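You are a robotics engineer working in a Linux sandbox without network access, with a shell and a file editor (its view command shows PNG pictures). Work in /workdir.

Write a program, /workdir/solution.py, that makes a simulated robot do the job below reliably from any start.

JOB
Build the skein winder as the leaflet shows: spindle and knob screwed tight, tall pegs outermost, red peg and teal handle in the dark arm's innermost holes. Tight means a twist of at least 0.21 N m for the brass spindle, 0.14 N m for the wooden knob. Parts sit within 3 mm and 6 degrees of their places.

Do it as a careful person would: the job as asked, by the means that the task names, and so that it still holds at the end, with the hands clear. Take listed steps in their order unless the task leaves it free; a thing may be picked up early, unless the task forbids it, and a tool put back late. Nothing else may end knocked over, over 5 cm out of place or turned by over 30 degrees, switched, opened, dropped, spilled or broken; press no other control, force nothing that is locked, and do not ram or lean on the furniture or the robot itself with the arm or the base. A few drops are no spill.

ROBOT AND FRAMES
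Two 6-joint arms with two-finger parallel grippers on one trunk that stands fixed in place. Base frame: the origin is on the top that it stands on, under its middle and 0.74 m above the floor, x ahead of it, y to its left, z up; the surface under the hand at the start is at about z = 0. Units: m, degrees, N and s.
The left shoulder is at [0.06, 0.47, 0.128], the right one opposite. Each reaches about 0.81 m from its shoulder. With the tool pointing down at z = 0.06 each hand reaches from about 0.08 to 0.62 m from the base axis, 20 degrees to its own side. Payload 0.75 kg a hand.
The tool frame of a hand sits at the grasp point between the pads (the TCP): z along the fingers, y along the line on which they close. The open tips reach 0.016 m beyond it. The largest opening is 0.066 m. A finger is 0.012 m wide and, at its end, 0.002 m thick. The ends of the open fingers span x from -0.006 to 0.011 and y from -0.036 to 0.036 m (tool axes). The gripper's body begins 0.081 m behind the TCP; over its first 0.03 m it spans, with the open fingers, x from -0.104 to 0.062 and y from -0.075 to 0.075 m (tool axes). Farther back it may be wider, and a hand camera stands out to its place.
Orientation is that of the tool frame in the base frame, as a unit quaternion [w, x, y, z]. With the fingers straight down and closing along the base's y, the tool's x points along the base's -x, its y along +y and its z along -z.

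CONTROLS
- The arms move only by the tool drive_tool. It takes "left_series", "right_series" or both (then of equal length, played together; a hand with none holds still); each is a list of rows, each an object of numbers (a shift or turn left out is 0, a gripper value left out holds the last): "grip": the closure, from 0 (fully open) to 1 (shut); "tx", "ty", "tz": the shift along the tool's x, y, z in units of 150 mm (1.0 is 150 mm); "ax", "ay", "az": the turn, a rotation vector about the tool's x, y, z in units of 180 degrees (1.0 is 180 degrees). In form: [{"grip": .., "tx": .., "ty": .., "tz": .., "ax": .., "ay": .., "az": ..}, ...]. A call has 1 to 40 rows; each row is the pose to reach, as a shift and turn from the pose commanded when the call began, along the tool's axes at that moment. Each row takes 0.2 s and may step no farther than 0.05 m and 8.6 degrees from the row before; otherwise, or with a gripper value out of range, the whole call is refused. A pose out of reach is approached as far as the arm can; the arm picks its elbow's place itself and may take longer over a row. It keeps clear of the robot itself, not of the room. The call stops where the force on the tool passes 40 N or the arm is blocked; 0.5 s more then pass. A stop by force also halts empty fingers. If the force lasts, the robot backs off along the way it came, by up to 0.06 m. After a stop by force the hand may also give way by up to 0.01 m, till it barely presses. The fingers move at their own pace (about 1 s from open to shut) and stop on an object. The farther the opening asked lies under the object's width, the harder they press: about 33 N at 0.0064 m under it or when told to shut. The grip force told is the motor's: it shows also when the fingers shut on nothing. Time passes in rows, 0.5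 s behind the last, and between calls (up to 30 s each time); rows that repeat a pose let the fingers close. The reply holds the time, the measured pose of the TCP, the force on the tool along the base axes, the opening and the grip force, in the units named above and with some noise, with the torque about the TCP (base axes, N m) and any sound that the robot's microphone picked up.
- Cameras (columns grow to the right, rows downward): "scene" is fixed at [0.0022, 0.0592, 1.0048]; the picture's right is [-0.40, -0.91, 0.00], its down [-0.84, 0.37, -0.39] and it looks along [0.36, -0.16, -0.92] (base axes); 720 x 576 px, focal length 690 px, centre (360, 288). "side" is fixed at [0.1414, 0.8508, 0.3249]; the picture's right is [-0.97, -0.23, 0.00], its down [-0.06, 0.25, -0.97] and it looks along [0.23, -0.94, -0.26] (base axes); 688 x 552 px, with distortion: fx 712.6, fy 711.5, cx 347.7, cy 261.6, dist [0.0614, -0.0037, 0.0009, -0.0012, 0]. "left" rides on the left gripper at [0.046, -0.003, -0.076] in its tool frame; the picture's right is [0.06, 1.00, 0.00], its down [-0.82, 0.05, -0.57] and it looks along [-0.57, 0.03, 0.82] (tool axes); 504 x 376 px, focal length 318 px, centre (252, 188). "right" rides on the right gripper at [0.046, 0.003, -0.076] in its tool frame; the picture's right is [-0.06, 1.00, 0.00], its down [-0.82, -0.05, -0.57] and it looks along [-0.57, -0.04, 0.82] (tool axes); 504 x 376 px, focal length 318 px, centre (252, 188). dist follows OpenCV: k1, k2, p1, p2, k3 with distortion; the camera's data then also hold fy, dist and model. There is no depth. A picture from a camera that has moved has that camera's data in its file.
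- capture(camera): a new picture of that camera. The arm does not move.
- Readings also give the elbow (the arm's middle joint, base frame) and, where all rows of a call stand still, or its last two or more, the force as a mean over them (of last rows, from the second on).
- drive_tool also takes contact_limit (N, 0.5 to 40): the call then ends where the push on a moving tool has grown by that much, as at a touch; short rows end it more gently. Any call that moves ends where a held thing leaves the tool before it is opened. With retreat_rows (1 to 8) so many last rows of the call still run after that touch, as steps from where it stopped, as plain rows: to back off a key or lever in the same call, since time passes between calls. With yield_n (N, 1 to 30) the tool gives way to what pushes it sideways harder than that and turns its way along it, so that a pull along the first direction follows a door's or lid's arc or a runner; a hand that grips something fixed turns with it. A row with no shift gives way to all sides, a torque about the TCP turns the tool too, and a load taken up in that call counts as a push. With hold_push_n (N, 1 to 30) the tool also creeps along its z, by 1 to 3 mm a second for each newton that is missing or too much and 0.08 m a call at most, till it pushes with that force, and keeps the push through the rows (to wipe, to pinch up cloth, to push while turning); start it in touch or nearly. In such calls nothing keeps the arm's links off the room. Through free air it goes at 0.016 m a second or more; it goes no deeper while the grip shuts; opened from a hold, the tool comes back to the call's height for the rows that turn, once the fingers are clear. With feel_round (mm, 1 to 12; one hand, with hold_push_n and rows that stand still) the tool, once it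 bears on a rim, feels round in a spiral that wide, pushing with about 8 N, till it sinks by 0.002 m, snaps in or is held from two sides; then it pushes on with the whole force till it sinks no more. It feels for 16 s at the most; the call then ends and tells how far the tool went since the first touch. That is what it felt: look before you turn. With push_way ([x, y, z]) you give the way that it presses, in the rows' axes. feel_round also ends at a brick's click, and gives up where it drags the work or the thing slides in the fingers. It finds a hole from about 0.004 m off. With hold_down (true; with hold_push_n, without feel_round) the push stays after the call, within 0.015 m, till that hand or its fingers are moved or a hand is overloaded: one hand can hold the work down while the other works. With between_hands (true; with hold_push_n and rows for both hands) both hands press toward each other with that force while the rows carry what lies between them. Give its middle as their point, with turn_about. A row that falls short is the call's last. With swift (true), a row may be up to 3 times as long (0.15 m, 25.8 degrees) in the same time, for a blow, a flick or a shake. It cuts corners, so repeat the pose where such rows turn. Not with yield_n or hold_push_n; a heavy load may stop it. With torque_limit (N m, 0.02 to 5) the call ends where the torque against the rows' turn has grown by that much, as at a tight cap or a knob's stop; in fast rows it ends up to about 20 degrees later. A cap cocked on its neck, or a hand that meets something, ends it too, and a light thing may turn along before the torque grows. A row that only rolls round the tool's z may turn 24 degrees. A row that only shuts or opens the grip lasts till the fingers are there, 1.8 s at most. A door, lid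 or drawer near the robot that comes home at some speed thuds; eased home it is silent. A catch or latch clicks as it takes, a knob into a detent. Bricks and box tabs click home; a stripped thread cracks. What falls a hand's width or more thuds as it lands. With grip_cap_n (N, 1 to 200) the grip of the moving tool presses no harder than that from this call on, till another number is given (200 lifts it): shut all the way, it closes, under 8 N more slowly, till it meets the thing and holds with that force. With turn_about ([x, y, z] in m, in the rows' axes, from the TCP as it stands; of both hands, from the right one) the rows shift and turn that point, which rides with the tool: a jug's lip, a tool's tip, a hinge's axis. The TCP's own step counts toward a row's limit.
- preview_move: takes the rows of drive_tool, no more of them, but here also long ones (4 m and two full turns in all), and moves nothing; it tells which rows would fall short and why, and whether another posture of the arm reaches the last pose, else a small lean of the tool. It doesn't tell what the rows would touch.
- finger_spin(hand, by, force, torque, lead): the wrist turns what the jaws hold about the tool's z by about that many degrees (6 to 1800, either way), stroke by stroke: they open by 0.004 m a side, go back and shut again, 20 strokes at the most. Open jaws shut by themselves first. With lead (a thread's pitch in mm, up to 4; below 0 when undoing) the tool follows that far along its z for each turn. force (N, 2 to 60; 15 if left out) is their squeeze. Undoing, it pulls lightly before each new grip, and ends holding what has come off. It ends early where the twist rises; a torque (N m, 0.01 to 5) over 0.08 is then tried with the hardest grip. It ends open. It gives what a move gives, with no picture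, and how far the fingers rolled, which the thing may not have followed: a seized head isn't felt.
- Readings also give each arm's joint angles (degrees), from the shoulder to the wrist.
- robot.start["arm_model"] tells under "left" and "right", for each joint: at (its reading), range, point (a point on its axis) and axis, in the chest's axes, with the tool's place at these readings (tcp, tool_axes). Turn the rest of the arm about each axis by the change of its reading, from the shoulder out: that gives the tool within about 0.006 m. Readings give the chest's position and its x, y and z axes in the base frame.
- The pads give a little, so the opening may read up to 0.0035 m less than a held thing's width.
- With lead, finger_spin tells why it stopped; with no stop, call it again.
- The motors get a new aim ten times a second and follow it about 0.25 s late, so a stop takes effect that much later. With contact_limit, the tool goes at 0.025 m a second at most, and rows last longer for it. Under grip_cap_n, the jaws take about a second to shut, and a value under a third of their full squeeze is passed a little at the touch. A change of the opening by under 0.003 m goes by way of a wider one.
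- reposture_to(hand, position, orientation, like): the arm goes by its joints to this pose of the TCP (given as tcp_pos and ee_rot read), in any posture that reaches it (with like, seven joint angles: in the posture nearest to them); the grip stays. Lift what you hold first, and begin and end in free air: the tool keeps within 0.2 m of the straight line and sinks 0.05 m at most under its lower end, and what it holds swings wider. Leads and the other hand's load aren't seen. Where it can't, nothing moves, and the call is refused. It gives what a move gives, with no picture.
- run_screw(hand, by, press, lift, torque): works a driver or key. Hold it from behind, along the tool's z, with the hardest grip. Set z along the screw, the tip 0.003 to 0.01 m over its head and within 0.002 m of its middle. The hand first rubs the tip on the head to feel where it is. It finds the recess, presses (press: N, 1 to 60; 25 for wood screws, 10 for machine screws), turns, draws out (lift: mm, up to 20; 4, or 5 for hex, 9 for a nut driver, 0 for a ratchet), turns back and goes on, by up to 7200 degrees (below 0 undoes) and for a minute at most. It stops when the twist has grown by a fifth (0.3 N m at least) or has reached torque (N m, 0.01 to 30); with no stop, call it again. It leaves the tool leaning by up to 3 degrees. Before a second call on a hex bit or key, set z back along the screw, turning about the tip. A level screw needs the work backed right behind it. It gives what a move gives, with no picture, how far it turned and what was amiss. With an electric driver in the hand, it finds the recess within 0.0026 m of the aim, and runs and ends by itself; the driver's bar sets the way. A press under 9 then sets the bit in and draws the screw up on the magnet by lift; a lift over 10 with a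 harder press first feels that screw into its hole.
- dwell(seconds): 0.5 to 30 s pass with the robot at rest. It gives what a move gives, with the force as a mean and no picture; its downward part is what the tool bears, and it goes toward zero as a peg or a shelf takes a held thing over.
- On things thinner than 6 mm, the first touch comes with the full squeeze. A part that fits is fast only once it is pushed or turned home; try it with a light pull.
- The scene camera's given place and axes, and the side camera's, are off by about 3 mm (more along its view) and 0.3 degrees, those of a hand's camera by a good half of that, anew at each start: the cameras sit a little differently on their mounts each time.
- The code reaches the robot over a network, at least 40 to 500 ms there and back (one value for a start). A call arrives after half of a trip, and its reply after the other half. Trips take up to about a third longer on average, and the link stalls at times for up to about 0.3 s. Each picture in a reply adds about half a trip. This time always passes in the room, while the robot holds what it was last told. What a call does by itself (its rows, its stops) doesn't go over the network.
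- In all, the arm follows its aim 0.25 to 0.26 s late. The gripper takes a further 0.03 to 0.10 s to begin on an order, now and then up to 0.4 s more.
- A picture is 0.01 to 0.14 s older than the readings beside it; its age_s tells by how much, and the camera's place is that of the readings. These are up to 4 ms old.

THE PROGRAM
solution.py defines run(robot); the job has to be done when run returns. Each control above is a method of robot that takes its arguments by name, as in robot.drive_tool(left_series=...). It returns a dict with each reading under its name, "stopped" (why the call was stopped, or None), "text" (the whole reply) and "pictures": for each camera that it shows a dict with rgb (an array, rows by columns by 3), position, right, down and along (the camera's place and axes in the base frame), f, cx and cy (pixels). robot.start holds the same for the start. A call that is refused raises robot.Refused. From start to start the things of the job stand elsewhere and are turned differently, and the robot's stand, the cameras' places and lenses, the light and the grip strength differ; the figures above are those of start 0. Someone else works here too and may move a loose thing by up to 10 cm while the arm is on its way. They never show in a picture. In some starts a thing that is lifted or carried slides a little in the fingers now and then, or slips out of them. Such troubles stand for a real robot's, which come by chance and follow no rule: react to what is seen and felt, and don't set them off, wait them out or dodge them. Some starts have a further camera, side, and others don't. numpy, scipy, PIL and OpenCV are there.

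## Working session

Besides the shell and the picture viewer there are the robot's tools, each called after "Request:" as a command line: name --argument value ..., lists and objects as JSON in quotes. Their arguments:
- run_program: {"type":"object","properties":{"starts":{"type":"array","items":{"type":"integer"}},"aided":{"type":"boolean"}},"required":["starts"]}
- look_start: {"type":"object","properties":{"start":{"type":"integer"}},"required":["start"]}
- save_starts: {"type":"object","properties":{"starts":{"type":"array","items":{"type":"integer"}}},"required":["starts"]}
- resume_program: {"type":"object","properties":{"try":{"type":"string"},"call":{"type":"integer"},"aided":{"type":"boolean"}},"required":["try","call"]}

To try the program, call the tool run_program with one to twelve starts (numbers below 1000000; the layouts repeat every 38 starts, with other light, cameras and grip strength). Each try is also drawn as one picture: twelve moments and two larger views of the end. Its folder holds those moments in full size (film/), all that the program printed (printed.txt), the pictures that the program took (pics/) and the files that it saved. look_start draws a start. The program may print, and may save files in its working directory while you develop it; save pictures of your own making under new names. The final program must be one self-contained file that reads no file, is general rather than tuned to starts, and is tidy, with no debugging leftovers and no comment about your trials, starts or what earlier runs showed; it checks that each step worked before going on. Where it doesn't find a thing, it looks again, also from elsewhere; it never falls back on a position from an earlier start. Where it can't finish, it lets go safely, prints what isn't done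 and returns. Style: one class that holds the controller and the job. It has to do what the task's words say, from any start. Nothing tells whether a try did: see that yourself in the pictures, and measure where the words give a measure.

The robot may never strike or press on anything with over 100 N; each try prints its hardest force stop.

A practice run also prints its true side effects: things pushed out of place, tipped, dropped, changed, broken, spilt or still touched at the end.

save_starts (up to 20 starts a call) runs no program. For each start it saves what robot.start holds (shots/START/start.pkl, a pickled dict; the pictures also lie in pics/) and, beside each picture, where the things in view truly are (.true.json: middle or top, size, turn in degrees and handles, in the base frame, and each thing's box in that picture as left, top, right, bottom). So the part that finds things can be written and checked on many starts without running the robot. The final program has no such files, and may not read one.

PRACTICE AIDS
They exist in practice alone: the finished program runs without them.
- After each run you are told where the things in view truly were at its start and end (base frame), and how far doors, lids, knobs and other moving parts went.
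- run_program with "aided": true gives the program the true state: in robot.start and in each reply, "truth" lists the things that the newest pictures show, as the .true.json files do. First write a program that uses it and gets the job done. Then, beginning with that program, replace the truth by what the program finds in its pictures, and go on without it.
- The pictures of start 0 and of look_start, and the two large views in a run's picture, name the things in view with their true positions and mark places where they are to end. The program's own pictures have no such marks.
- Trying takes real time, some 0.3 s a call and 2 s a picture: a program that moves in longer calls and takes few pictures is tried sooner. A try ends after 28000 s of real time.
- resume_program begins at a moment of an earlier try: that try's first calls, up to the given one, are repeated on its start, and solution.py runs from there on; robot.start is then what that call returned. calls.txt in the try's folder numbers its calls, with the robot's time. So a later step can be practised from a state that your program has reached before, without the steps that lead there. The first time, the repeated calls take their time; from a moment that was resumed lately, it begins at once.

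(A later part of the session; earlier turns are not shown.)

```bash
cd /workdir/src; wc -l *.py; cat a_head.py
```

```text
   464 a_head.py
   316 b_est.py
   174 c_find.py
   269 d_move.py
   391 e_skill.py
   331 f_job.py
  1945 total
"""Builds the skein winder with two arms.

One Kalman filter holds the poses of all parts and the errors of arms and cameras.  It is fed by
fitting the parts' outlines to pictures, and every move is planned and corrected from it.
"""
import contextlib
import itertools
from collections import Counter
from types import SimpleNamespace

import cv2
import numpy as np
from scipy.spatial import ConvexHull, cKDTree
from scipy.spatial.transform import Rotation

MM = 0.001
DEG = np.pi / 180
HANDS = ("left", "right")
OTHER = {"left": "right", "right": "left"}


# ---------------------------------------------------------------- poses

def frame(position=(0, 0, 0), rotation=np.eye(3)):
    pose = np.eye(4)
    pose[:3, :3], pose[:3, 3] = rotation, position
    return pose


def shift(x=0.0, y=0.0, z=0.0):
    return frame((x, y, z))


def screw(twist):
    """The pose of a shift and a rotation vector."""
    return frame(twist[:3], cv2.Rodrigues(np.array(twist[3:], float))[0])


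def twist_of(pose):
    return np.r_[pose[:3, 3], Rotation.from_matrix(pose[:3, :3]).as_rotvec()]


def turn(axis, angle):
    i, j = {"x": (1, 2), "y": (2, 0), "z": (0, 1)}[axis]
    pose = np.eye(4)
    pose[i, i] = pose[j, j] = np.cos(angle)
    pose[j, i], pose[i, j] = np.sin(angle), -np.sin(angle)
    return pose


def inv(pose):
    return frame(-pose[:3, :3].T @ pose[:3, 3], pose[:3, :3].T)


def apply(pose, points):
    return np.asarray(points) @ pose[:3, :3].T + pose[:3, 3]


def adjoint(pose):
    x, y, z = pose[:3, 3]
    out = np.zeros((6, 6))
    out[:3, :3] = out[3:, 3:] = pose[:3, :3]
    out[:3, 3:] = np.array([[0, -z, y], [z, 0, -x], [-y, x, 0]]) @ pose[:3, :3]
    return out


def blend(start, end, share):
    return start @ screw(twist_of(inv(start) @ end) * share)


def heading(vector):
    return np.arctan2(vector[1], vector[0])


def wrap(angle, period=2 * np.pi):
    return (angle + period / 2) % period - period / 2


def spread(mm, degrees):
    """Standard deviations of a pose: along its axes and about them."""
    return np.r_[np.broadcast_to(mm, 3) * MM, np.broadcast_to(degrees, 3) * DEG]


def pointing(position, yaw, lean=0.0):
    """A tool that points down, leaning toward the direction yaw and closing across it."""
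    return frame(position) @ turn("z", yaw) @ turn("y", np.pi - lean)


# ---------------------------------------------------------------- the robot

SHOULDER = {"left": np.array([0.06, 0.47, 0.128]), "right": np.array([0.06, -0.47, 0.128])}
JOINT_SIGN = {"left": np.array([-1, 1, 1, -1, 1, -1]), "right": np.ones(6)}
LENS = {"left": np.array([46.45, -2.8, -76.15]) * MM, "right": np.array([46.45, 2.8, -76.15]) * MM}
UPPER_ARM, FOREARM, WRIST = np.array([0.06, 0.0, 0.3]), 0.3, 0.2
JOINT_RANGE = np.array([[-150, -95, 26, -150, 14, -170], [150, 66, 168, 150, 122, 170]]) * DEG
DEAD_BAND = np.array([0.3, 1.5, 0.7, 0.3, 0.3, 0.3]) * DEG
ROLL_SPAN = 150 * DEG
SHOULDER_FRICTION, STIFFNESS = 1.1, 1300.0
TOUCH, SLACK = 3.5, -3.5
FULL_OPENING, FINGER_TIP = 0.066, 0.016
DRIFT = spread(0.35, 0.15)
ROW_UNITS = np.repeat([0.15, np.pi], 3)
GOOD_FIT = 0.45
TABLE = ((-0.03, -0.58), (0.74, 0.5))
BACK_OF_TABLE = 0.56


def arm_frames(joints):
    """The frames of the six joints and of the tool, from the shoulder."""
    steps = (turn("z", joints[0]), turn("y", joints[1]), frame(UPPER_ARM) @ turn("y", joints[2] - np.pi / 2),
             shift(FOREARM) @ turn("x", joints[3]), turn("y", joints[4]), turn("x", joints[5]),
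             shift(WRIST) @ turn("y", np.pi / 2))
    return list(itertools.accumulate(steps, np.matmul))


def joint_twists(frames):
    return np.stack([adjoint(pose)[:, axis] for pose, axis in zip(frames, (5, 4, 4, 3, 4, 3))], 1)


def arm_joints(tool):
    """The joint angles for a tool pose given from the shoulder; the arm stretches toward a far one."""
    wrist = tool[:3, 3] - WRIST * tool[:3, 2]
    upper, crook = np.linalg.norm(UPPER_ARM), np.arctan2(UPPER_ARM[0], UPPER_ARM[2])
    span = np.clip(np.linalg.norm(wrist), 0.02, upper + FOREARM - 1e-6)
    rise = np.arccos((upper ** 2 + span ** 2 - FOREARM ** 2) / (2 * upper * span))
    bend = np.arccos((upper ** 2 + FOREARM ** 2 - span ** 2) / (2 * upper * FOREARM))
    waist, elbow = heading(wrist), np.pi - bend + crook
    shoulder = np.arctan2(np.hypot(*wrist[:2]), wrist[2]) - rise - crook
    rest = inv(turn("z", waist) @ turn("y", shoulder + elbow - np.pi / 2)) @ tool @ turn("y", -np.pi / 2)
    return np.array([waist, shoulder, elbow, np.arctan2(rest[1, 0], -rest[2, 0]),
                     np.arccos(np.clip(rest[0, 0], -1, 1)), np.arctan2(rest[0, 1], rest[0, 2])])


def corners(*ranges):
    return np.array(list(itertools.product(*ranges)), float) * MM


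def grid(low, high, step):
    axes = [np.linspace(a, b, int(np.ceil((b - a) / step)) + 1) for a, b in zip(low, high)]
    return np.stack(np.meshgrid(*axes), -1).reshape(-1, len(axes))


def solid(points):
    hull = ConvexHull(points)
    return SimpleNamespace(points=points[hull.vertices], planes=np.unique(hull.equations.round(6), axis=0))


def distance_to(piece, points):
    """A lower bound on the distance of the nearest of the points from a convex solid."""
    return (points @ piece.planes[:, :3].T + piece.planes[:, 3]).max(1).min()


def column(x, y, radius, height):
    return np.array([(x + radius * np.cos(a), y + radius * np.sin(a), z)
                     for a in np.arange(0, 2 * np.pi, 0.025 / max(radius, 0.025)) for z in np.arange(height, 0, -0.03)])


FINGER = (np.vstack([corners((-6, 11), (0, 3), (16,)), corners((-26, 26), (0, 27), (-45,))]),
          corners((-28, 28), (0, 45), (-45, -72)))
PALM = [solid(corners(*box)) for box in (((-30, 40), (-78, 78), (-72, -102)), ((-104, 0), (-28, 28), (-81, -140)),
                                         ((-45, 62), (-40, 40), (-81, -230)))]
TIP_EDGE = corners((-6, 6), (0,), (16,))
FINGERS = {side: [solid(piece * [1, side, 1]) for piece in FINGER] for side in (-1, 1)}
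HAND_CLOUD = np.vstack([grid(piece.points.min(0), piece.points.max(0), 0.03) for piece in PALM]
                       + [corners((-16, 16), (-20, 20), (-15,)), corners((-28, 28), (-50, 0, 50), (-50,)), TIP_EDGE])
FOREARM_CLOUD = grid((-FOREARM, -0.035, -0.035), (0, 0.035, 0.035), 0.04)


# ---------------------------------------------------------------- the parts

def bar(colour, length, width, height, notch=0.0, notch_up=True, holes=()):
    """A bar along x with its underside at z = 0, with a halving notch; holes are (x, y, radius)."""
    end, side, top, cut, mid = length / 2 * MM, width / 2 * MM, height * MM, notch / 2 * MM, height / 2 * MM
    lap = (0, mid) if notch_up else (mid, top)
    if not notch:
        outline, lap = [(-end, 0), (end, 0), (end, top), (-end, top)], (0, top)
        boxes = [((-end, -side, 0), (end, side, top))]
    else:
        outline = [(-end, 0), (end, 0), (end, top), (cut, top), (cut, mid), (-cut, mid), (-cut, top), (-end, top)]
        outline = [(x, z if notch_up else top - z) for x, z in outline]
        boxes = [((-end, -side, 0), (-cut, side, top)), ((cut, -side, 0), (end, side, top)),
                 ((-cut, -side, lap[0]), (cut, side, lap[1]))]
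    return SimpleNamespace(
        colour=colour, profile=None, outline=outline, boxes=boxes, end=end, side=side, top=top, rests=[np.eye(4)],
        halo=np.array([(x * end, y * (side + 0.007), top) for x in np.linspace(-0.9, 0.9, 7) for y in (-1, 1)]
                      + [(x * (end + d), 0, top) for x in (-1, 1) for d in (0.008, 0.016, 0.024)]),
        box=solid(corners((-length / 2, length / 2), (-width / 2, width / 2), (0, height))),
        rings=[(x * MM, y * MM, top if x or y else lap[1], r * MM) for x, y, r in holes],
        core=grid((-0.9 * end, -0.6 * side, 0.8 * top), (0.9 * end, 0.6 * side, 0.8 * top), 0.025),
        cloud=np.vstack([grid((low[0], low[1], high[2]), high, 0.01) for low, high in boxes]))


def leaflet():
    """A sheet that leans back, known by its twelve brown pictures on white."""
    sheet = bar("print", 297, 420, 1)
    sheet.rests = [turn("y", -62 * DEG) @ shift(sheet.end)]
    sheet.core = corners((-105, -20, 62), (-152, -51, 51, 152), (1,))
    sheet.halo = np.vstack([corners((-142, 118, 142), (-150, -75, 0, 75, 150), (1,)),
                            corners((-105, -20, 62), (-207, 207), (1,))])
    sheet.cloud = grid((-sheet.end, -sheet.side, 0), (sheet.end, sheet.side, 0), 0.02)
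    return sheet


def lying(first, second):
    """The pose of a turned part that lies on two rims, each given as (z, radius)."""
    tilt = np.pi / 2 - np.arctan2(second[1] - first[1], second[0] - first[0])
    return turn("y", tilt) @ shift(-first[1] * MM, 0, -first[0] * MM)


def turned(colour, profile, core, rests=(), bore=0.0):
    """A part turned about z; the profile is (z, radius), and the colour shows between the heights core."""
    profile = np.array([(0, 0)] + profile + [(profile[-1][0], 0)], float) * MM
    top, side = profile.max(0)
    angles = np.arange(8) * np.pi / 4
    heights = np.r_[profile[1:-1, 0], np.arange(0, top, 0.012)]
    radii = np.r_[profile[1:-1, 1], np.interp(np.arange(0, top, 0.012), *profile[1:-1].T)]
    inner = (bore * MM + side) / 2 if bore else 0.4 * side
    return SimpleNamespace(
        colour=colour, profile=profile, outline=[], boxes=[], end=side, side=side, top=top,
        box=solid(corners((-side, side), (-side, side), (0, top)) / MM),
        rings=[(0, 0, top, bore * MM)] if bore else [], rests=[np.eye(4), *rests],
        core=np.array([(inner * np.cos(a), inner * np.sin(a), z) for z in np.linspace(*core, 3) * MM for a in angles]),
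        cloud=np.array([(r * np.cos(a), r * np.sin(a), z) for z, r in zip(heights, radii) for a in angles]))


PIN = [(0, 3), (1, 3.8), (11, 3.8)]
ARM_HOLES = [(x, 0, 4.15) for x in (0, -55, 55, -95, 95, -135, 135)]
BOARD_HOLES = [(52, 55, 4.15), (52, -55, 4.15), (-20, 27.5, 4.15)]
SHAPES = {
    "foot": bar("pale", 220, 36, 20, 37, True, [(0, 0, 7)]),
    "cross foot": bar("dark", 220, 36, 20, 37, False, [(0, 0, 4.5)]),
    "pale arm": bar("pale", 300, 30, 16, 30.8, True, ARM_HOLES),
    "dark arm": bar("dark", 300, 30, 16, 30.8, False, ARM_HOLES),
    "board": bar("board", 275, 160, 18, holes=BOARD_HOLES),
    "leaflet": leaflet(),
    "spindle": turned("brass", [(0, 3), (1, 3.8), (16, 3.8), (16, 13.7), (38, 13.7), (38, 3.9), (60.5, 3.9), (60.5, 3),
                                (67, 3), (69, 1.9)], (21, 33), [lying((16, 13.7), (38, 13.7))]),
    "knob": turned("dark", [(0, 15), (12, 15), (18, 9), (20, 4)], (4, 13),
                   [shift(z=0.02) @ turn("y", np.pi), lying((0, 15), (12, 15))]),
    "red peg": turned("red", PIN + [(11, 6.5), (36, 6.5), (42, 9), (48, 5)], (17, 42),
                      [lying((11, 6.5), (42, 9))]),
    "handle": turned("teal", PIN + [(11, 7.6), (25, 7.8), (42, 11.8), (58, 12), (67, 6)], (22, 58),
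                     [lying((11, 7.6), (42, 11.8))]),
}
SHAPES["knob"].rings = [(0, 0, 0, 3.1 * MM)]
WASHERS = {"first washer": (-101, 35, 26), "second washer": (-101, -35, 26)}
TALL_PEGS = {f"tall peg {k + 1}": (x, y, 7)
             for k, (x, y) in enumerate([(52.5, 0), (112.5, 55), (112.5, 0), (112.5, -55)])}
SHAPES.update(dict.fromkeys(WASHERS, turned("white", [(0, 14), (3, 14)], (2, 3), bore=4.4)))
SHAPES.update(dict.fromkeys(TALL_PEGS, turned("tan", PIN + [(11, 7), (83, 7), (93, 9), (99, 5)],
                                              (25, 90), [lying((11, 7), (93, 9))])))
BARS = ("foot", "cross foot", "pale arm", "dark arm")
SMALL_PARTS = ("spindle", "red peg", "handle", "knob")
PEGS = (*TALL_PEGS, "red peg", "handle")


def fitting(part, on, place, gate=0, snug=4, play=4):
    """A step of the job.  Heights above the part's place, in mm: where it can first catch (gate), and how high
    it may be when it has gone in (snug) and when it has been let go (play)."""
    return SimpleNamespace(part=part, on=on, place=place, spin=np.eye(4), gate=gate * MM, snug=snug * MM,
                           play=play * MM)


def leaflet_steps():
    across = turn("z", np.pi / 2)
    holes = [*itertools.product(("pale arm", "dark arm"), (0.135, -0.135)), ("dark arm", 0.055), ("dark arm", -0.055)]
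    return [
        fitting("foot", None, None),
        fitting("cross foot", "foot", across, 20, 3, 3.5),
        fitting("spindle", "cross foot", shift(z=0.004), 16, 10, 10),
        fitting("first washer", "spindle", shift(z=0.038), 31, 6, 2.5),
        fitting("pale arm", "spindle", shift(z=0.041), 28, 3, 3.5),
        fitting("dark arm", "pale arm", across, 20, 3, 3.5),
        fitting("second washer", "spindle", shift(z=0.057), 12, 1.5, 1.5),
        fitting("knob", "spindle", shift(z=0.061), 8, 10, 10),
        *(fitting(peg, arm, shift(x, 0, 0.005), 11, 4, 5) for peg, (arm, x) in zip(PEGS, holes)),
    ]


FAINT = dict.fromkeys(TALL_PEGS, 2.5)
TIGHT = {"spindle": 0.21, "knob": 0.14}
SEARCH = MM * np.array([(0, 0), (0, 0), (0, 0), (0.7, 0), (-0.7, 0), (0, 0.7), (0, -0.7), (-1, 1), (1, 1), (1, -1),
                        (-1, -1), (0, 0), (1.5, 0), (-1.5, 0)])
WIDE_GAP, NARROW_GAP = 0.016, 0.009
ARM_TIP, ARM_HEADING, ARM_SWEEP = 3.5 * DEG, 125 * DEG, 0.18
# Where a part is gripped along its axis, and how far the fingertips reach beyond that: by choice, and at least.
GRIPS = {"spindle": [(31, 7, 5)], "knob": [(7, 4.5, 3)], "red peg": [(42, 9, 4)], "handle": [(50, 9, 5)],
         **dict.fromkeys(TALL_PEGS, [(93, 9, 4), (52, 7, 3), (28, 7, 3)]), **dict.fromkeys(WASHERS, [(1.5, 2.7, 1)])}


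def holds_on(name):
    """The ways to hold a part, as (cost, tool pose in the part's frame)."""
    shape, holds = SHAPES[name], []
    if name in BARS:
        for lean in np.array([0, -15, -30, 15, 30]) * DEG:
            tips = pointing((shape.side + 0.017 + 0.015 * max(lean, 0), 0, 0.003 + 0.008 * abs(np.sin(lean))), 0, lean)
            holds.append((0.3 + abs(lean) + 2 * max(lean, 0), tips @ shift(z=-FINGER_TIP)))
        return [(-0.7, pointing((0, 0, 0.0022 + FINGER_TIP), 0))] * (shape.colour == "pale") + holds
    leans = sorted(range(-36, 37, 12) if name in WASHERS else range(-96, 97, 12), key=abs)
    leans += [132, -132] * (name == "knob")
    for lean, (height, *depths) in itertools.product(np.array(leans) * DEG, np.array(GRIPS[name]) * MM):
        rise = 0.003 * abs(np.sin(lean)) * (name == "knob" and abs(lean) < np.pi / 2)
        for shallow, beyond in enumerate(depths):
            hold = pointing((0, 0, height + rise), 0, lean) @ shift(z=beyond - FINGER_TIP)
            x, _, z = apply(inv(hold), [0, 0, -0.01 * (name in PEGS)]) - LENS["right"]
            unseen = np.clip(((14 if name in PEGS else 10) - np.arctan2(-x, z) / DEG) / 4, 0, 2 + (name in PEGS))
            if name in PEGS:
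                x, _, z = apply(hold, LENS["right"])
                unseen += np.clip(2 - (abs(x) * shape.top / max(z, 0.01) - shape.side) / 0.004, lean < 0, 2)
            holds.append((abs(lean) + 2 * (lean != 0 and name in TIGHT) + shallow + unseen - 3 * height, hold))
    return holds


# Ranges of hue (degrees), saturation and log brightness, with the table as the neutral.
COLOURS = {
    "pale": ((0, 15), (0.22, 0.9), (-0.6, 0.6)), "dark": ((-22, 2), (0.17, 0.8), (-1.8, -0.35)),
    "board": ((-4, 10), (0.3, 0.9), (-1.3, -0.25)), "tan": ((1, 18), (0.25, 0.9), (-1.1, 0.4)),
    "brass": ((10, 30), (0.6, 3.0), (-1.6, 0.9)), "red": ((-42, -18), (0.55, 3.0), (-1.9, 0.3)),
    "teal": ((125, 178), (0.4, 3.0), (-2.0, 0.3)), "white": ((-200, 200), (-1, 0.18), (-1.3, 0.8)),
    "glint": ((12, 60), (0.06, 3.0), (0.02, 2.0)), "table": ((-200, 200), (-1, 0.16), (-9, 9)),
    "robot": ((-200, 200), (-1, 0.17), (-5, -0.75)),
}


def outline_points(shape, eye, step):
    """Points on the edges and contours that a shape may show to an eye, and their directions."""
    points, tangents = [], []

    def line(a, b):
        a, way = np.array(a), np.subtract(b, a)
        count = max(2, int(np.linalg.norm(way) / step))
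        points.append(a + np.outer((np.arange(count) + 0.5) / count, way))
        tangents.append(np.tile(way / np.linalg.norm(way), (count, 1)))

    angles = np.arange(48) * np.pi / 24
    out = np.stack([np.cos(angles), np.sin(angles), 0 * angles], 1)
    around = np.cross([0, 0, 1], out)
    for (x0, z0), (x1, z1) in zip(shape.outline, shape.outline[1:] + shape.outline[:1]):
        line((x0, -shape.side, z0), (x0, shape.side, z0))
        for y in (-shape.side, shape.side):
            line((x0, y, z0), (x1, y, z1))
    for x, y, z, radius in shape.rings:
        if (eye[2] > z) == (z > 0):
            points.append(out * radius + [x, y, z])
            tangents.append(around)
    if shape.profile is not None:
        ways = np.diff(shape.profile, axis=0)
        ways /= np.linalg.norm(ways, axis=1)[:, None]
        for k, (z, radius) in enumerate(shape.profile[1:-1], 1):
            ring = out * radius + [0, 0, z]
            facing = [((eye - ring) * out).sum(1) * rise > (eye[2] - z) * flare for rise, flare in ways[k - 1:k + 1]]
            bend = ways[k - 1, 0] * ways[k, 1] - ways[k - 1, 1] * ways[k, 0]
            shows = (facing[0] != facing[1]) & (bend < 0) | facing[0] & facing[1] & (bend < -0.8)
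            points.append(ring[shows])
            tangents.append(around[shows])
            rise, flare = ways[k]
            graze = (radius + flare / max(rise, 1e-6) * (eye[2] - z)) / (np.hypot(*eye[:2]) + 1e-9)
            if rise > 0.05 and abs(graze) < 1:
                for angle in heading(eye) + np.arccos(graze) * np.array([-1, 1]):
                    line(*[(r * np.cos(angle), r * np.sin(angle), h) for h, r in shape.profile[k:k + 2]])
    return np.vstack(points), np.vstack(tangents)


def hidden_by(shape, eye, points, skin=0.00015):
    """Which of the points the shape hides from the eye; all are given in the shape's frame."""
    rays = np.where(np.abs(points - eye) < 1e-9, 1e-9, points - eye)
    hidden = np.zeros(len(points), bool)
    for low, high in shape.boxes:
        a, b = (np.array(low) + skin - eye) / rays, (np.array(high) - skin - eye) / rays
        enter, leave = np.minimum(a, b).max(1), np.maximum(a, b).min(1)
        hidden |= (enter < leave) & (enter < 1) & (leave > 0)
    for (z0, r0), (z1, r1) in itertools.pairwise([] if shape.profile is None else shape.profile):
        if z1 > z0:
            a, b = (z0 + skin - eye[2]) / rays[:, 2], (z1 - skin - eye[2]) / rays[:, 2]
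            enter, leave = np.maximum(np.minimum(a, b), 0), np.minimum(np.maximum(a, b), 1)
            flare = (r1 - r0) / (z1 - z0)
            radius, growth = r0 - skin + flare * (eye[2] - z0), flare * rays[:, 2]
            square = (rays[:, :2] ** 2).sum(1) - growth ** 2
            linear = rays[:, :2] @ eye[:2] - radius * growth
            for t in (enter, leave, np.clip(-linear / (square + 1e-15), enter, leave)):
                hidden |= (enter < leave) & (square * t * t + 2 * linear * t + eye[:2] @ eye[:2] < radius ** 2)
    return hidden


# ---------------------------------------------------------------- pictures

def camera_pose(picture):
    left, _, right = np.linalg.svd(np.stack([picture["right"], picture["down"], picture["along"]], 1))
    return frame(picture["position"], left @ right)


def tones(rgb):
    """Log brightness and two colour contrasts."""
    red, green, blue = np.moveaxis(np.log(rgb.astype(np.float32) + 6), -1, 0)
    return np.stack([(red + green + blue) / 3, red - blue, green - (red + blue) / 2], -1)


def colour_match(tone, colour):
    values = np.degrees(np.arctan2(tone[..., 2], tone[..., 1])), np.hypot(tone[..., 1], tone[..., 2]), tone[..., 0]
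    match = 1.0
    for value, (low, high), soft in zip(values, COLOURS[colour], (6, 0.12, 0.25)):
        match = match * np.clip(np.minimum(value - low, high - value) / soft + 0.5, 0, 1)
    return match.astype(np.float32)


def sample(image, pixels, outside=0.0):
    flat = pixels.reshape(-1, pixels.shape[-2], 2).astype(np.float32)
    values = cv2.remap(image, flat, None, cv2.INTER_LINEAR, borderValue=(outside,) * 4)
    return values.reshape(pixels.shape[:-1] + image.shape[2:])


def project(view, points):
    return points[..., :2] / np.maximum(points[..., 2:], 1e-3) * view.focal + view.centre


def back_project(view, camera, pixels, height):
    """Where the rays of pixels meet a level plane."""
    rays = np.c_[(pixels - view.centre) / view.focal, np.ones(len(pixels))] @ camera[:3, :3].T
    return camera[:3, 3] + rays * ((height - camera[2, 3]) / np.minimum(rays[:, 2], -0.05))[:, None]


def peaks(image, count, apart):
    """The pixels of the highest clear maxima."""
    rows, columns = np.nonzero((image >= cv2.dilate(image, np.ones((apart, apart)))) & (image > 0.08))
    return np.c_[columns, rows][np.argsort(-image[rows, columns])[:count]]


def pixel_motion(view, pose, points):
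    """How the pixels of a body's points move with a small twist of the body."""
    seen = apply(pose, points)
    by_point = np.zeros((len(points), 2, 3))
    by_point[:, 0, 0] = by_point[:, 1, 1] = 1
    by_point[:, :, 2] = -seen[:, :2] / seen[:, 2:]
    by_shift = by_point @ pose[:3, :3] * (view.focal / seen[:, 2])[:, None, None]
    return np.concatenate([by_shift, np.cross(points[:, None], by_shift)], 2)


def contrast(rgb):
    red, green, blue = np.moveaxis(np.log(rgb + 18), -1, 0)
    return np.stack([(red + green + blue) / 3, (red - blue) * 1.2, (red + blue - 2 * green) * 0.8], -1)


def find_edges(view, pixels, normals, reach, gain):
    """The distance to the likeliest edge along each normal, and how clear that edge is."""
    steps = np.arange(-reach - 1.5, reach + 1.51, 0.5)
    across = pixels[:, None] + normals[:, None] * steps[:, None]
    along = normals[:, None, ::-1] * [-1, 1]
    colours = sum(sample(view.rgb, np.clip(across + along * k, 0, view.size - 1)) for k in (-1, 0, 1)) / 3
    strength, slope = (np.linalg.norm(c[:, 4:] - c[:, :-4], axis=2) for c in (gain * contrast(colours), colours))
    steps = steps[2:-2]
    peak = np.zeros_like(strength)
    peak[:, 1:-1] = strength[:, 1:-1] * (strength[:, 1:-1] >= np.maximum(strength[:, 2:], strength[:, :-2]))
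    best = (np.minimum(peak, 0.35) * np.exp(-0.5 * (steps / (0.6 * reach)) ** 2)).argmax(1)
    rows = np.arange(len(best))
    near = np.clip(best[:, None] + np.arange(-3, 4), 0, len(steps) - 1)
    weight = slope[rows[:, None], near]
    weight = np.maximum(weight - 0.5 * weight.max(1)[:, None], 0) + 1e-9
    return (weight * steps[near]).sum(1) / weight.sum(1), np.clip((peak[rows, best] - 0.04) / 0.12, 0, 1)


class Setback(Exception):
    """A step did not work out."""
```

```bash
cd /workdir/src; cat d_move.py
```

```text
    # ------------------------------------------------------------ moving

    def tool(self, hand):
        return self.pose(hand + " tool")

    def joints_for(self, hand, tool):
        """The true joint angles at which the tool has this pose."""
        return arm_joints(inv(self.pose(hand + " base")) @ tool @ inv(self.nodes[hand + " tool"].local))

    def digest(self, hand, reply, aim):
        """Takes in a reply.  The downward push is read from the shoulder's torque, less its friction.

        After a stop the robot has made the measured pose its commanded one."""
        arm, self.reply = self.arms[hand], reply
        before = arm.reading
        for side in HANDS:
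            self.read(side)
        moved = twist_of(inv(before) @ arm.reading)
        self.drift(hand, np.linalg.norm(moved[:3]) + 0.1 * np.linalg.norm(moved[3:]))
        wrist, force = arm_frames(arm.joints)[4][:3, 3], np.array(reply[hand + "_ft_force"])
        lever = np.hypot(*wrist[:2])
        arm.push = force[2] - (force[:2] @ wrist[:2] * wrist[2] / lever + SHOULDER_FRICTION) / lever
        self.halted = reply["stopped"] or "out of reach" in reply["text"] and "it is out of reach"
        if self.halted:
            aim, arm.way = arm.reading, np.zeros(6)
        arm.aim = aim
        if arm.holds and arm.opening < arm.held_width - 0.007:
            name, arm.holds = arm.holds, None
            self.attach(name, None)
            self.nodes[name].lost = True
            raise Setback(f"the {name} is not in the hand")

    def drive(self, hand, aims, step=0.035, rest=0, grip=None, **options):
        """Drives through commanded poses in short rows; tells whether it got through."""
        arm = self.arms[hand]
        rows = []
        for start, end in itertools.pairwise([arm.aim, *aims]):
            way = twist_of(inv(start) @ end)
            count = int(max(np.linalg.norm(way[:3]) / step, np.linalg.norm(way[3:]) / (8 * DEG))) + 1
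            rows += [blend(start, end, (k + 1) / count) for k in range(count)]
        rows += rows[-1:] * rest
        while rows:
            twists = [twist_of(inv(arm.aim) @ row) for row in rows[:40]]
            count = next((k for k, twist in enumerate(twists) if np.linalg.norm(twist[3:]) > 2.6), len(twists))
            series = [dict(zip(("tx", "ty", "tz", "ax", "ay", "az"), (twist / ROW_UNITS).tolist()),
                           **({} if grip is None else {"grip": grip})) for twist in twists[:count]]
            self.digest(hand, self.robot.drive_tool(**{hand + "_series": series}, **options), rows[count - 1])
            if self.halted:
                return False
            rows = rows[count:]
        return True

    def follow(self, hand, path, kick=0.4, gain=1.0, **options):
        """Takes the true tool along a path of joint angles, allowing for the joints' friction."""
        arm = self.arms[hand]
        last = self.joints_for(hand, self.tool(hand))
        aim, aims = arm_joints(inv(frame(SHOULDER[hand])) @ arm.aim), []
        for joints in path:
            change = wrap(joints - last)
            way = np.where(np.abs(change) > 0.03 * DEG, np.sign(change), arm.way)
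            aim = aim + gain * change + (way - arm.way) * DEAD_BAND * kick
            aim[2] = max(aim[2], 16 * DEG)
            arm.way, last = way, joints
            aims.append(frame(SHOULDER[hand]) @ arm_frames(aim)[-1])
        return self.drive(hand, aims, **options)

    def line(self, hand, goal, step=0.02, **options):
        """Moves the tool straight to a pose."""
        start = self.tool(hand)
        way = twist_of(inv(start) @ goal)
        count = int(max(np.linalg.norm(way[:3]) / step, np.linalg.norm(way[3:]) / (5 * DEG))) + 1
        return self.follow(hand, [self.joints_for(hand, blend(start, goal, (k + 1) / count)) for k in range(count)],
                           **options)

    def settle(self, hand, goal, point=(0, 0, 0), within=0.5 * MM, height=1.5 * MM, tries=10):
        """Corrects the tool until a point that it carries is where it would be at the goal."""
        for attempt in range(tries + 1):
            tool = self.tool(hand)
            miss = apply(goal, point) - apply(tool, point)
            askew = np.linalg.norm(twist_of(inv(tool) @ goal)[3:])
            if np.hypot(*miss[:2]) < within and abs(miss[2]) < height and askew < within / MM * 1.2 * DEG:
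                return True
            if attempt < tries:
                self.follow(hand, [self.joints_for(hand, goal)], kick=0.33 * 0.9 ** attempt)
        return False

    def turns_to(self, hand, goal, point):
        """Turns of four joints that take a carried point to its place at the goal, and how far each moves it.

        Waist and wrist see to the sideways miss and the heading, the shoulder to the height."""
        tool = self.tool(hand)
        spot = apply(tool, point)
        twists = self.locate(hand)[1][:, self.nodes[hand + " joints"].rows]
        effects = np.vstack([twists[:3] + np.cross(twists[3:].T, spot).T, twists[5] * 0.04])
        miss = np.r_[apply(goal, point) - spot, twist_of(goal @ inv(tool))[5] * 0.04]
        levers = np.linalg.norm(effects, axis=0)
        third = max((4, 3, 2), key=lambda k: abs(np.linalg.det(effects[:, [0, 1, k, 5]])) / levers[k] * (k + 4))
        turns = np.zeros(6)
        turns[[0, 1, third, 5]] = np.linalg.solve(effects[:, [0, 1, third, 5]], miss)
        return turns, np.abs(turns) * levers

    def trim(self, hand, goal, point, within=0.45 * MM, tries=8):
        """Sets waist and wrist so that the shoulder alone, which spoils no aim, can finish the move."""
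        for _ in range(tries):
            turns, ways = self.turns_to(hand, goal, point)
            wanted = (ways > within) & (np.arange(6) != 1)
            joints = self.joints_for(hand, self.tool(hand)) + turns * wanted
            if not wanted.any() or not self.follow(hand, [joints], kick=0.1, gain=0.8):
                return

    def dip(self, hand, distance, step=0.004):
        """Lowers the command by the shoulder alone."""
        arm = self.arms[hand]
        aim = arm_joints(inv(frame(SHOULDER[hand])) @ arm.aim)
        aim[1] += distance / np.hypot(*(arm.reading[:3, 3] - SHOULDER[hand])[:2])
        arm.way = np.where(np.arange(6) == 1, float(distance > 0), arm.way)
        self.drive(hand, [frame(SHOULDER[hand]) @ arm_frames(aim)[-1]], step=step)

    def bear(self, hand, force):
        """Presses down with about this force; a little below zero takes the weight off."""
        for _ in range(int(4 + abs(force) / 5)):
            missing = force - self.arms[hand].push
            if abs(missing) < 1.8:
                return
            self.dip(hand, np.clip(missing / STIFFNESS, -0.008, 0.004))

    def set_fingers(self, hand, opening):
        grip = float(np.clip(1 - opening / FULL_OPENING, 0, 1))
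        self.drive(hand, [self.arms[hand].aim], rest=1, grip=grip)

    # ------------------------------------------------------------ keeping clear

    def things(self, skip):
        """Points on the furniture and on all parts but these."""
        return np.vstack([self.fixtures, self.clutter]
                         + [apply(self.pose(name), SHAPES[name].cloud) for name in self.parts() if name not in skip])

    def body_of(self, hand, tool):
        """Points on the hand and its forearm at a tool pose."""
        wrist = self.pose(hand + " base") @ arm_frames(self.joints_for(hand, tool))[3]
        return np.vstack([apply(wrist, FOREARM_CLOUD), apply(tool, HAND_CLOUD)])

    def obstacles(self, hand, skip=()):
        """Points on everything that this hand and its load must not touch; an idle hand can make way."""
        other, points = OTHER[hand], self.things({*skip, self.arms[hand].holds})
        busy = self.arms[other].holds or self.arms[other].steadies
        return np.vstack([points, self.body_of(other, self.tool(other))]) if busy else points

    def reach(self, hand, tool):
        """The joint angles for a tool pose, or None if the arm cannot take it with room to spare."""
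        joints, (low, high) = self.joints_for(hand, tool), JOINT_RANGE + self.nodes[hand + " joints"].local
        return None if (joints < low).any() or (joints > high).any() or self.elbow_out(hand, joints) else joints

    @staticmethod
    def elbow_out(hand, joints):
        """Whether the upper arm leans out over the side of the table."""
        return np.sin(joints[1]) * np.sin(joints[0]) * np.sign(SHOULDER[hand][1]) > 0.22

    def clearance(self, tool, opening, points, load=None):
        """The room around the hand; the fingers and the load, given as (shape, pose in the tool), need less."""
        local = apply(inv(tool), points)
        local = local[((local - [0, 0, -0.07]) ** 2).sum(1) < 0.26 ** 2]
        palm = apply(tool, np.vstack([piece.points for piece in PALM]))
        room = [0.06, palm[:, 2].min(), palm[:, 1].min() - TABLE[0][1] + 0.01]
        if len(local):
            room += [distance_to(piece, local) for piece in PALM]
            room += [distance_to(piece, local - [0, side * opening / 2, 0]) + 0.008
                     for side in FINGERS for piece in FINGERS[side]]
        if load:
            shape, place = load
            body = apply(tool @ place, shape.box.points)
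            room += [distance_to(shape.box, apply(inv(tool @ place), points)) + 0.008, body[:, 1].min() - TABLE[0][1]]
        return min(room)

    def load_of(self, hand):
        name = self.arms[hand].holds
        return name and (SHAPES[name], self.nodes[name].local)

    def lowest(self, hand, tool):
        """The height of the lowest point of the fingers and their load."""
        load = self.load_of(hand)
        below = [apply(tool @ load[1], load[0].box.points)[:, 2].min()] if load else []
        return min([*apply(tool, TIP_EDGE)[:, 2], *below])

    def raised(self, hand, tool, rise):
        """The tool lifted, and drawn in or let out as far as the arm's reach demands."""
        outward = np.r_[(tool[:3, 3] - SHOULDER[hand])[:2], 0]
        outward /= np.linalg.norm(outward)
        for move in sorted(np.arange(-0.16, 0.17, 0.02), key=abs):
            pose = frame(outward * move + [0, 0, rise]) @ tool
            if self.reach(hand, pose) is not None:
                return pose
        return shift(z=rise) @ tool

    def route(self, hand, goal, rises, swing):
        """Joint angles for going up, across and down; swing pushes the middle of the way outward."""
        start = self.tool(hand)
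        tops = [self.raised(hand, pose, rise) for pose, rise in zip((start, goal), rises)]
        legs = [[self.joints_for(hand, blend(low, top, share)) for share in np.linspace(0, 1, int(rise / 0.025) + 2)]
                for low, top, rise in zip((start, goal), tops, rises)]
        first, last = legs[0][-1], legs[1][-1]
        shares = np.linspace(0, 1, int(np.max(np.abs(last - first) * [0.5, 0.5, 0.4, 0.2, 0.2, 0.2]) / 0.025) + 3)
        across = [first + (last - first) * s + swing * np.sin(np.pi * s) * np.array([0, 1, -1.3, 0, 0.3, 0])
                  for s in shares[1:-1]]
        bounds = np.vstack([legs[0][0], legs[1][0], JOINT_RANGE + self.nodes[hand + " joints"].local])
        return np.clip(legs[0][1:] + across + legs[1][::-1], bounds.min(0), bounds.max(0))

    def plan_way(self, hand, goal, opening):
        """The lowest way to a pose in free air that keeps well clear of everything."""
        other = self.body_of(OTHER[hand], self.tool(OTHER[hand]))
        points, nearby = np.vstack([self.things([self.arms[hand].holds]), other]), cKDTree(other)
        base, ends, load = self.pose(hand + " base"), (self.tool(hand), goal), self.load_of(hand)

        def room_at(joints):
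            *_, wrist, _, _, tool = (base @ pose for pose in arm_frames(joints))
            return min(self.clearance(tool, opening, points, load), self.lowest(hand, tool) + 0.008,
                       nearby.query(apply(wrist, FOREARM_CLOUD), distance_upper_bound=0.07)[0].min() - 0.02)

        spare, best = [room_at(self.joints_for(hand, pose)) for pose in ends], None
        floors = [self.lowest(hand, pose) for pose in ends]
        for level, swing in itertools.product(min(floors) + np.arange(0, 0.25, 0.03), (0, 0.25, -0.25)):
            path = self.route(hand, goal, [max(level - floor, 0) for floor in floors], swing)
            margin = 0.0
            for joints in path:
                tool = base @ arm_frames(joints)[-1]
                need = min(0.035, *(room - 0.003 + 0.25 * np.linalg.norm((tool - pose)[:3, 3])
                                    for room, pose in zip(spare, ends)))
                margin = min(margin, room_at(joints) - need, -0.03 * self.elbow_out(hand, joints))
            if best is None or margin > best[0] + 0.002:
                best = margin, path
            if margin >= 0:
                break
        if best[0] < -0.012: self.step_note("way %.0f" % (best[0] / MM), hand, None)
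        return best[1]

    def travel(self, hand, goal, grip=0.0):
        """Takes the tool to a pose in free air; an empty hand sets its fingers on the way."""
        arm = self.arms[hand]
        opening, grip = (arm.opening, None) if arm.holds else (FULL_OPENING, grip)
        for _ in range(3):
            if self.follow(hand, self.plan_way(hand, goal, opening), rest=1, grip=grip):
                self.settle(hand, goal, within=3 * MM, height=4 * MM, tries=2)
                return
            if self.reply["stopped"]:
                break
        raise Setback(f"the {hand} arm was stopped on its way: {self.halted}")

    def park(self, hand):
        goal = pointing(SHOULDER[hand] + [0.2, 0.03, 0.14], 0)
        if np.linalg.norm((self.tool(hand) - goal)[:3, 3]) > 0.03:
            self.travel(hand, goal)

    def view_from(self, hand, point, distance, swivel=0.0, lean=10 * DEG):
        """Takes a picture of a point from about this distance, with the wrist turned about this way."""
        outward, points, best = heading(point - SHOULDER[hand]), self.obstacles(hand), None
        ray = np.array([-0.36, 0, 0.93])
        for yaw, tilt, more in itertools.product(np.arange(-120, 121, 30) * DEG, np.arange(-15, 61, 15) * DEG,
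                                                 (0, 0.05, 0.1, 0.17)):
            cost = abs(yaw - swivel) * 0.5 + abs(tilt - lean) + 6 * more
            tool = pointing(point, outward + yaw, tilt) @ frame(-ray * (distance + more) - LENS[hand])
            if (best is None or cost < best[0]) and self.reach(hand, tool) is not None:
                room = min(self.clearance(tool, FULL_OPENING, points, self.load_of(hand)), self.lowest(hand, tool))
                if room > 0.035:
                    best = cost, tool
        if best is None:
            return None
        self.travel(hand, best[1])
        return self.look(hand)
```

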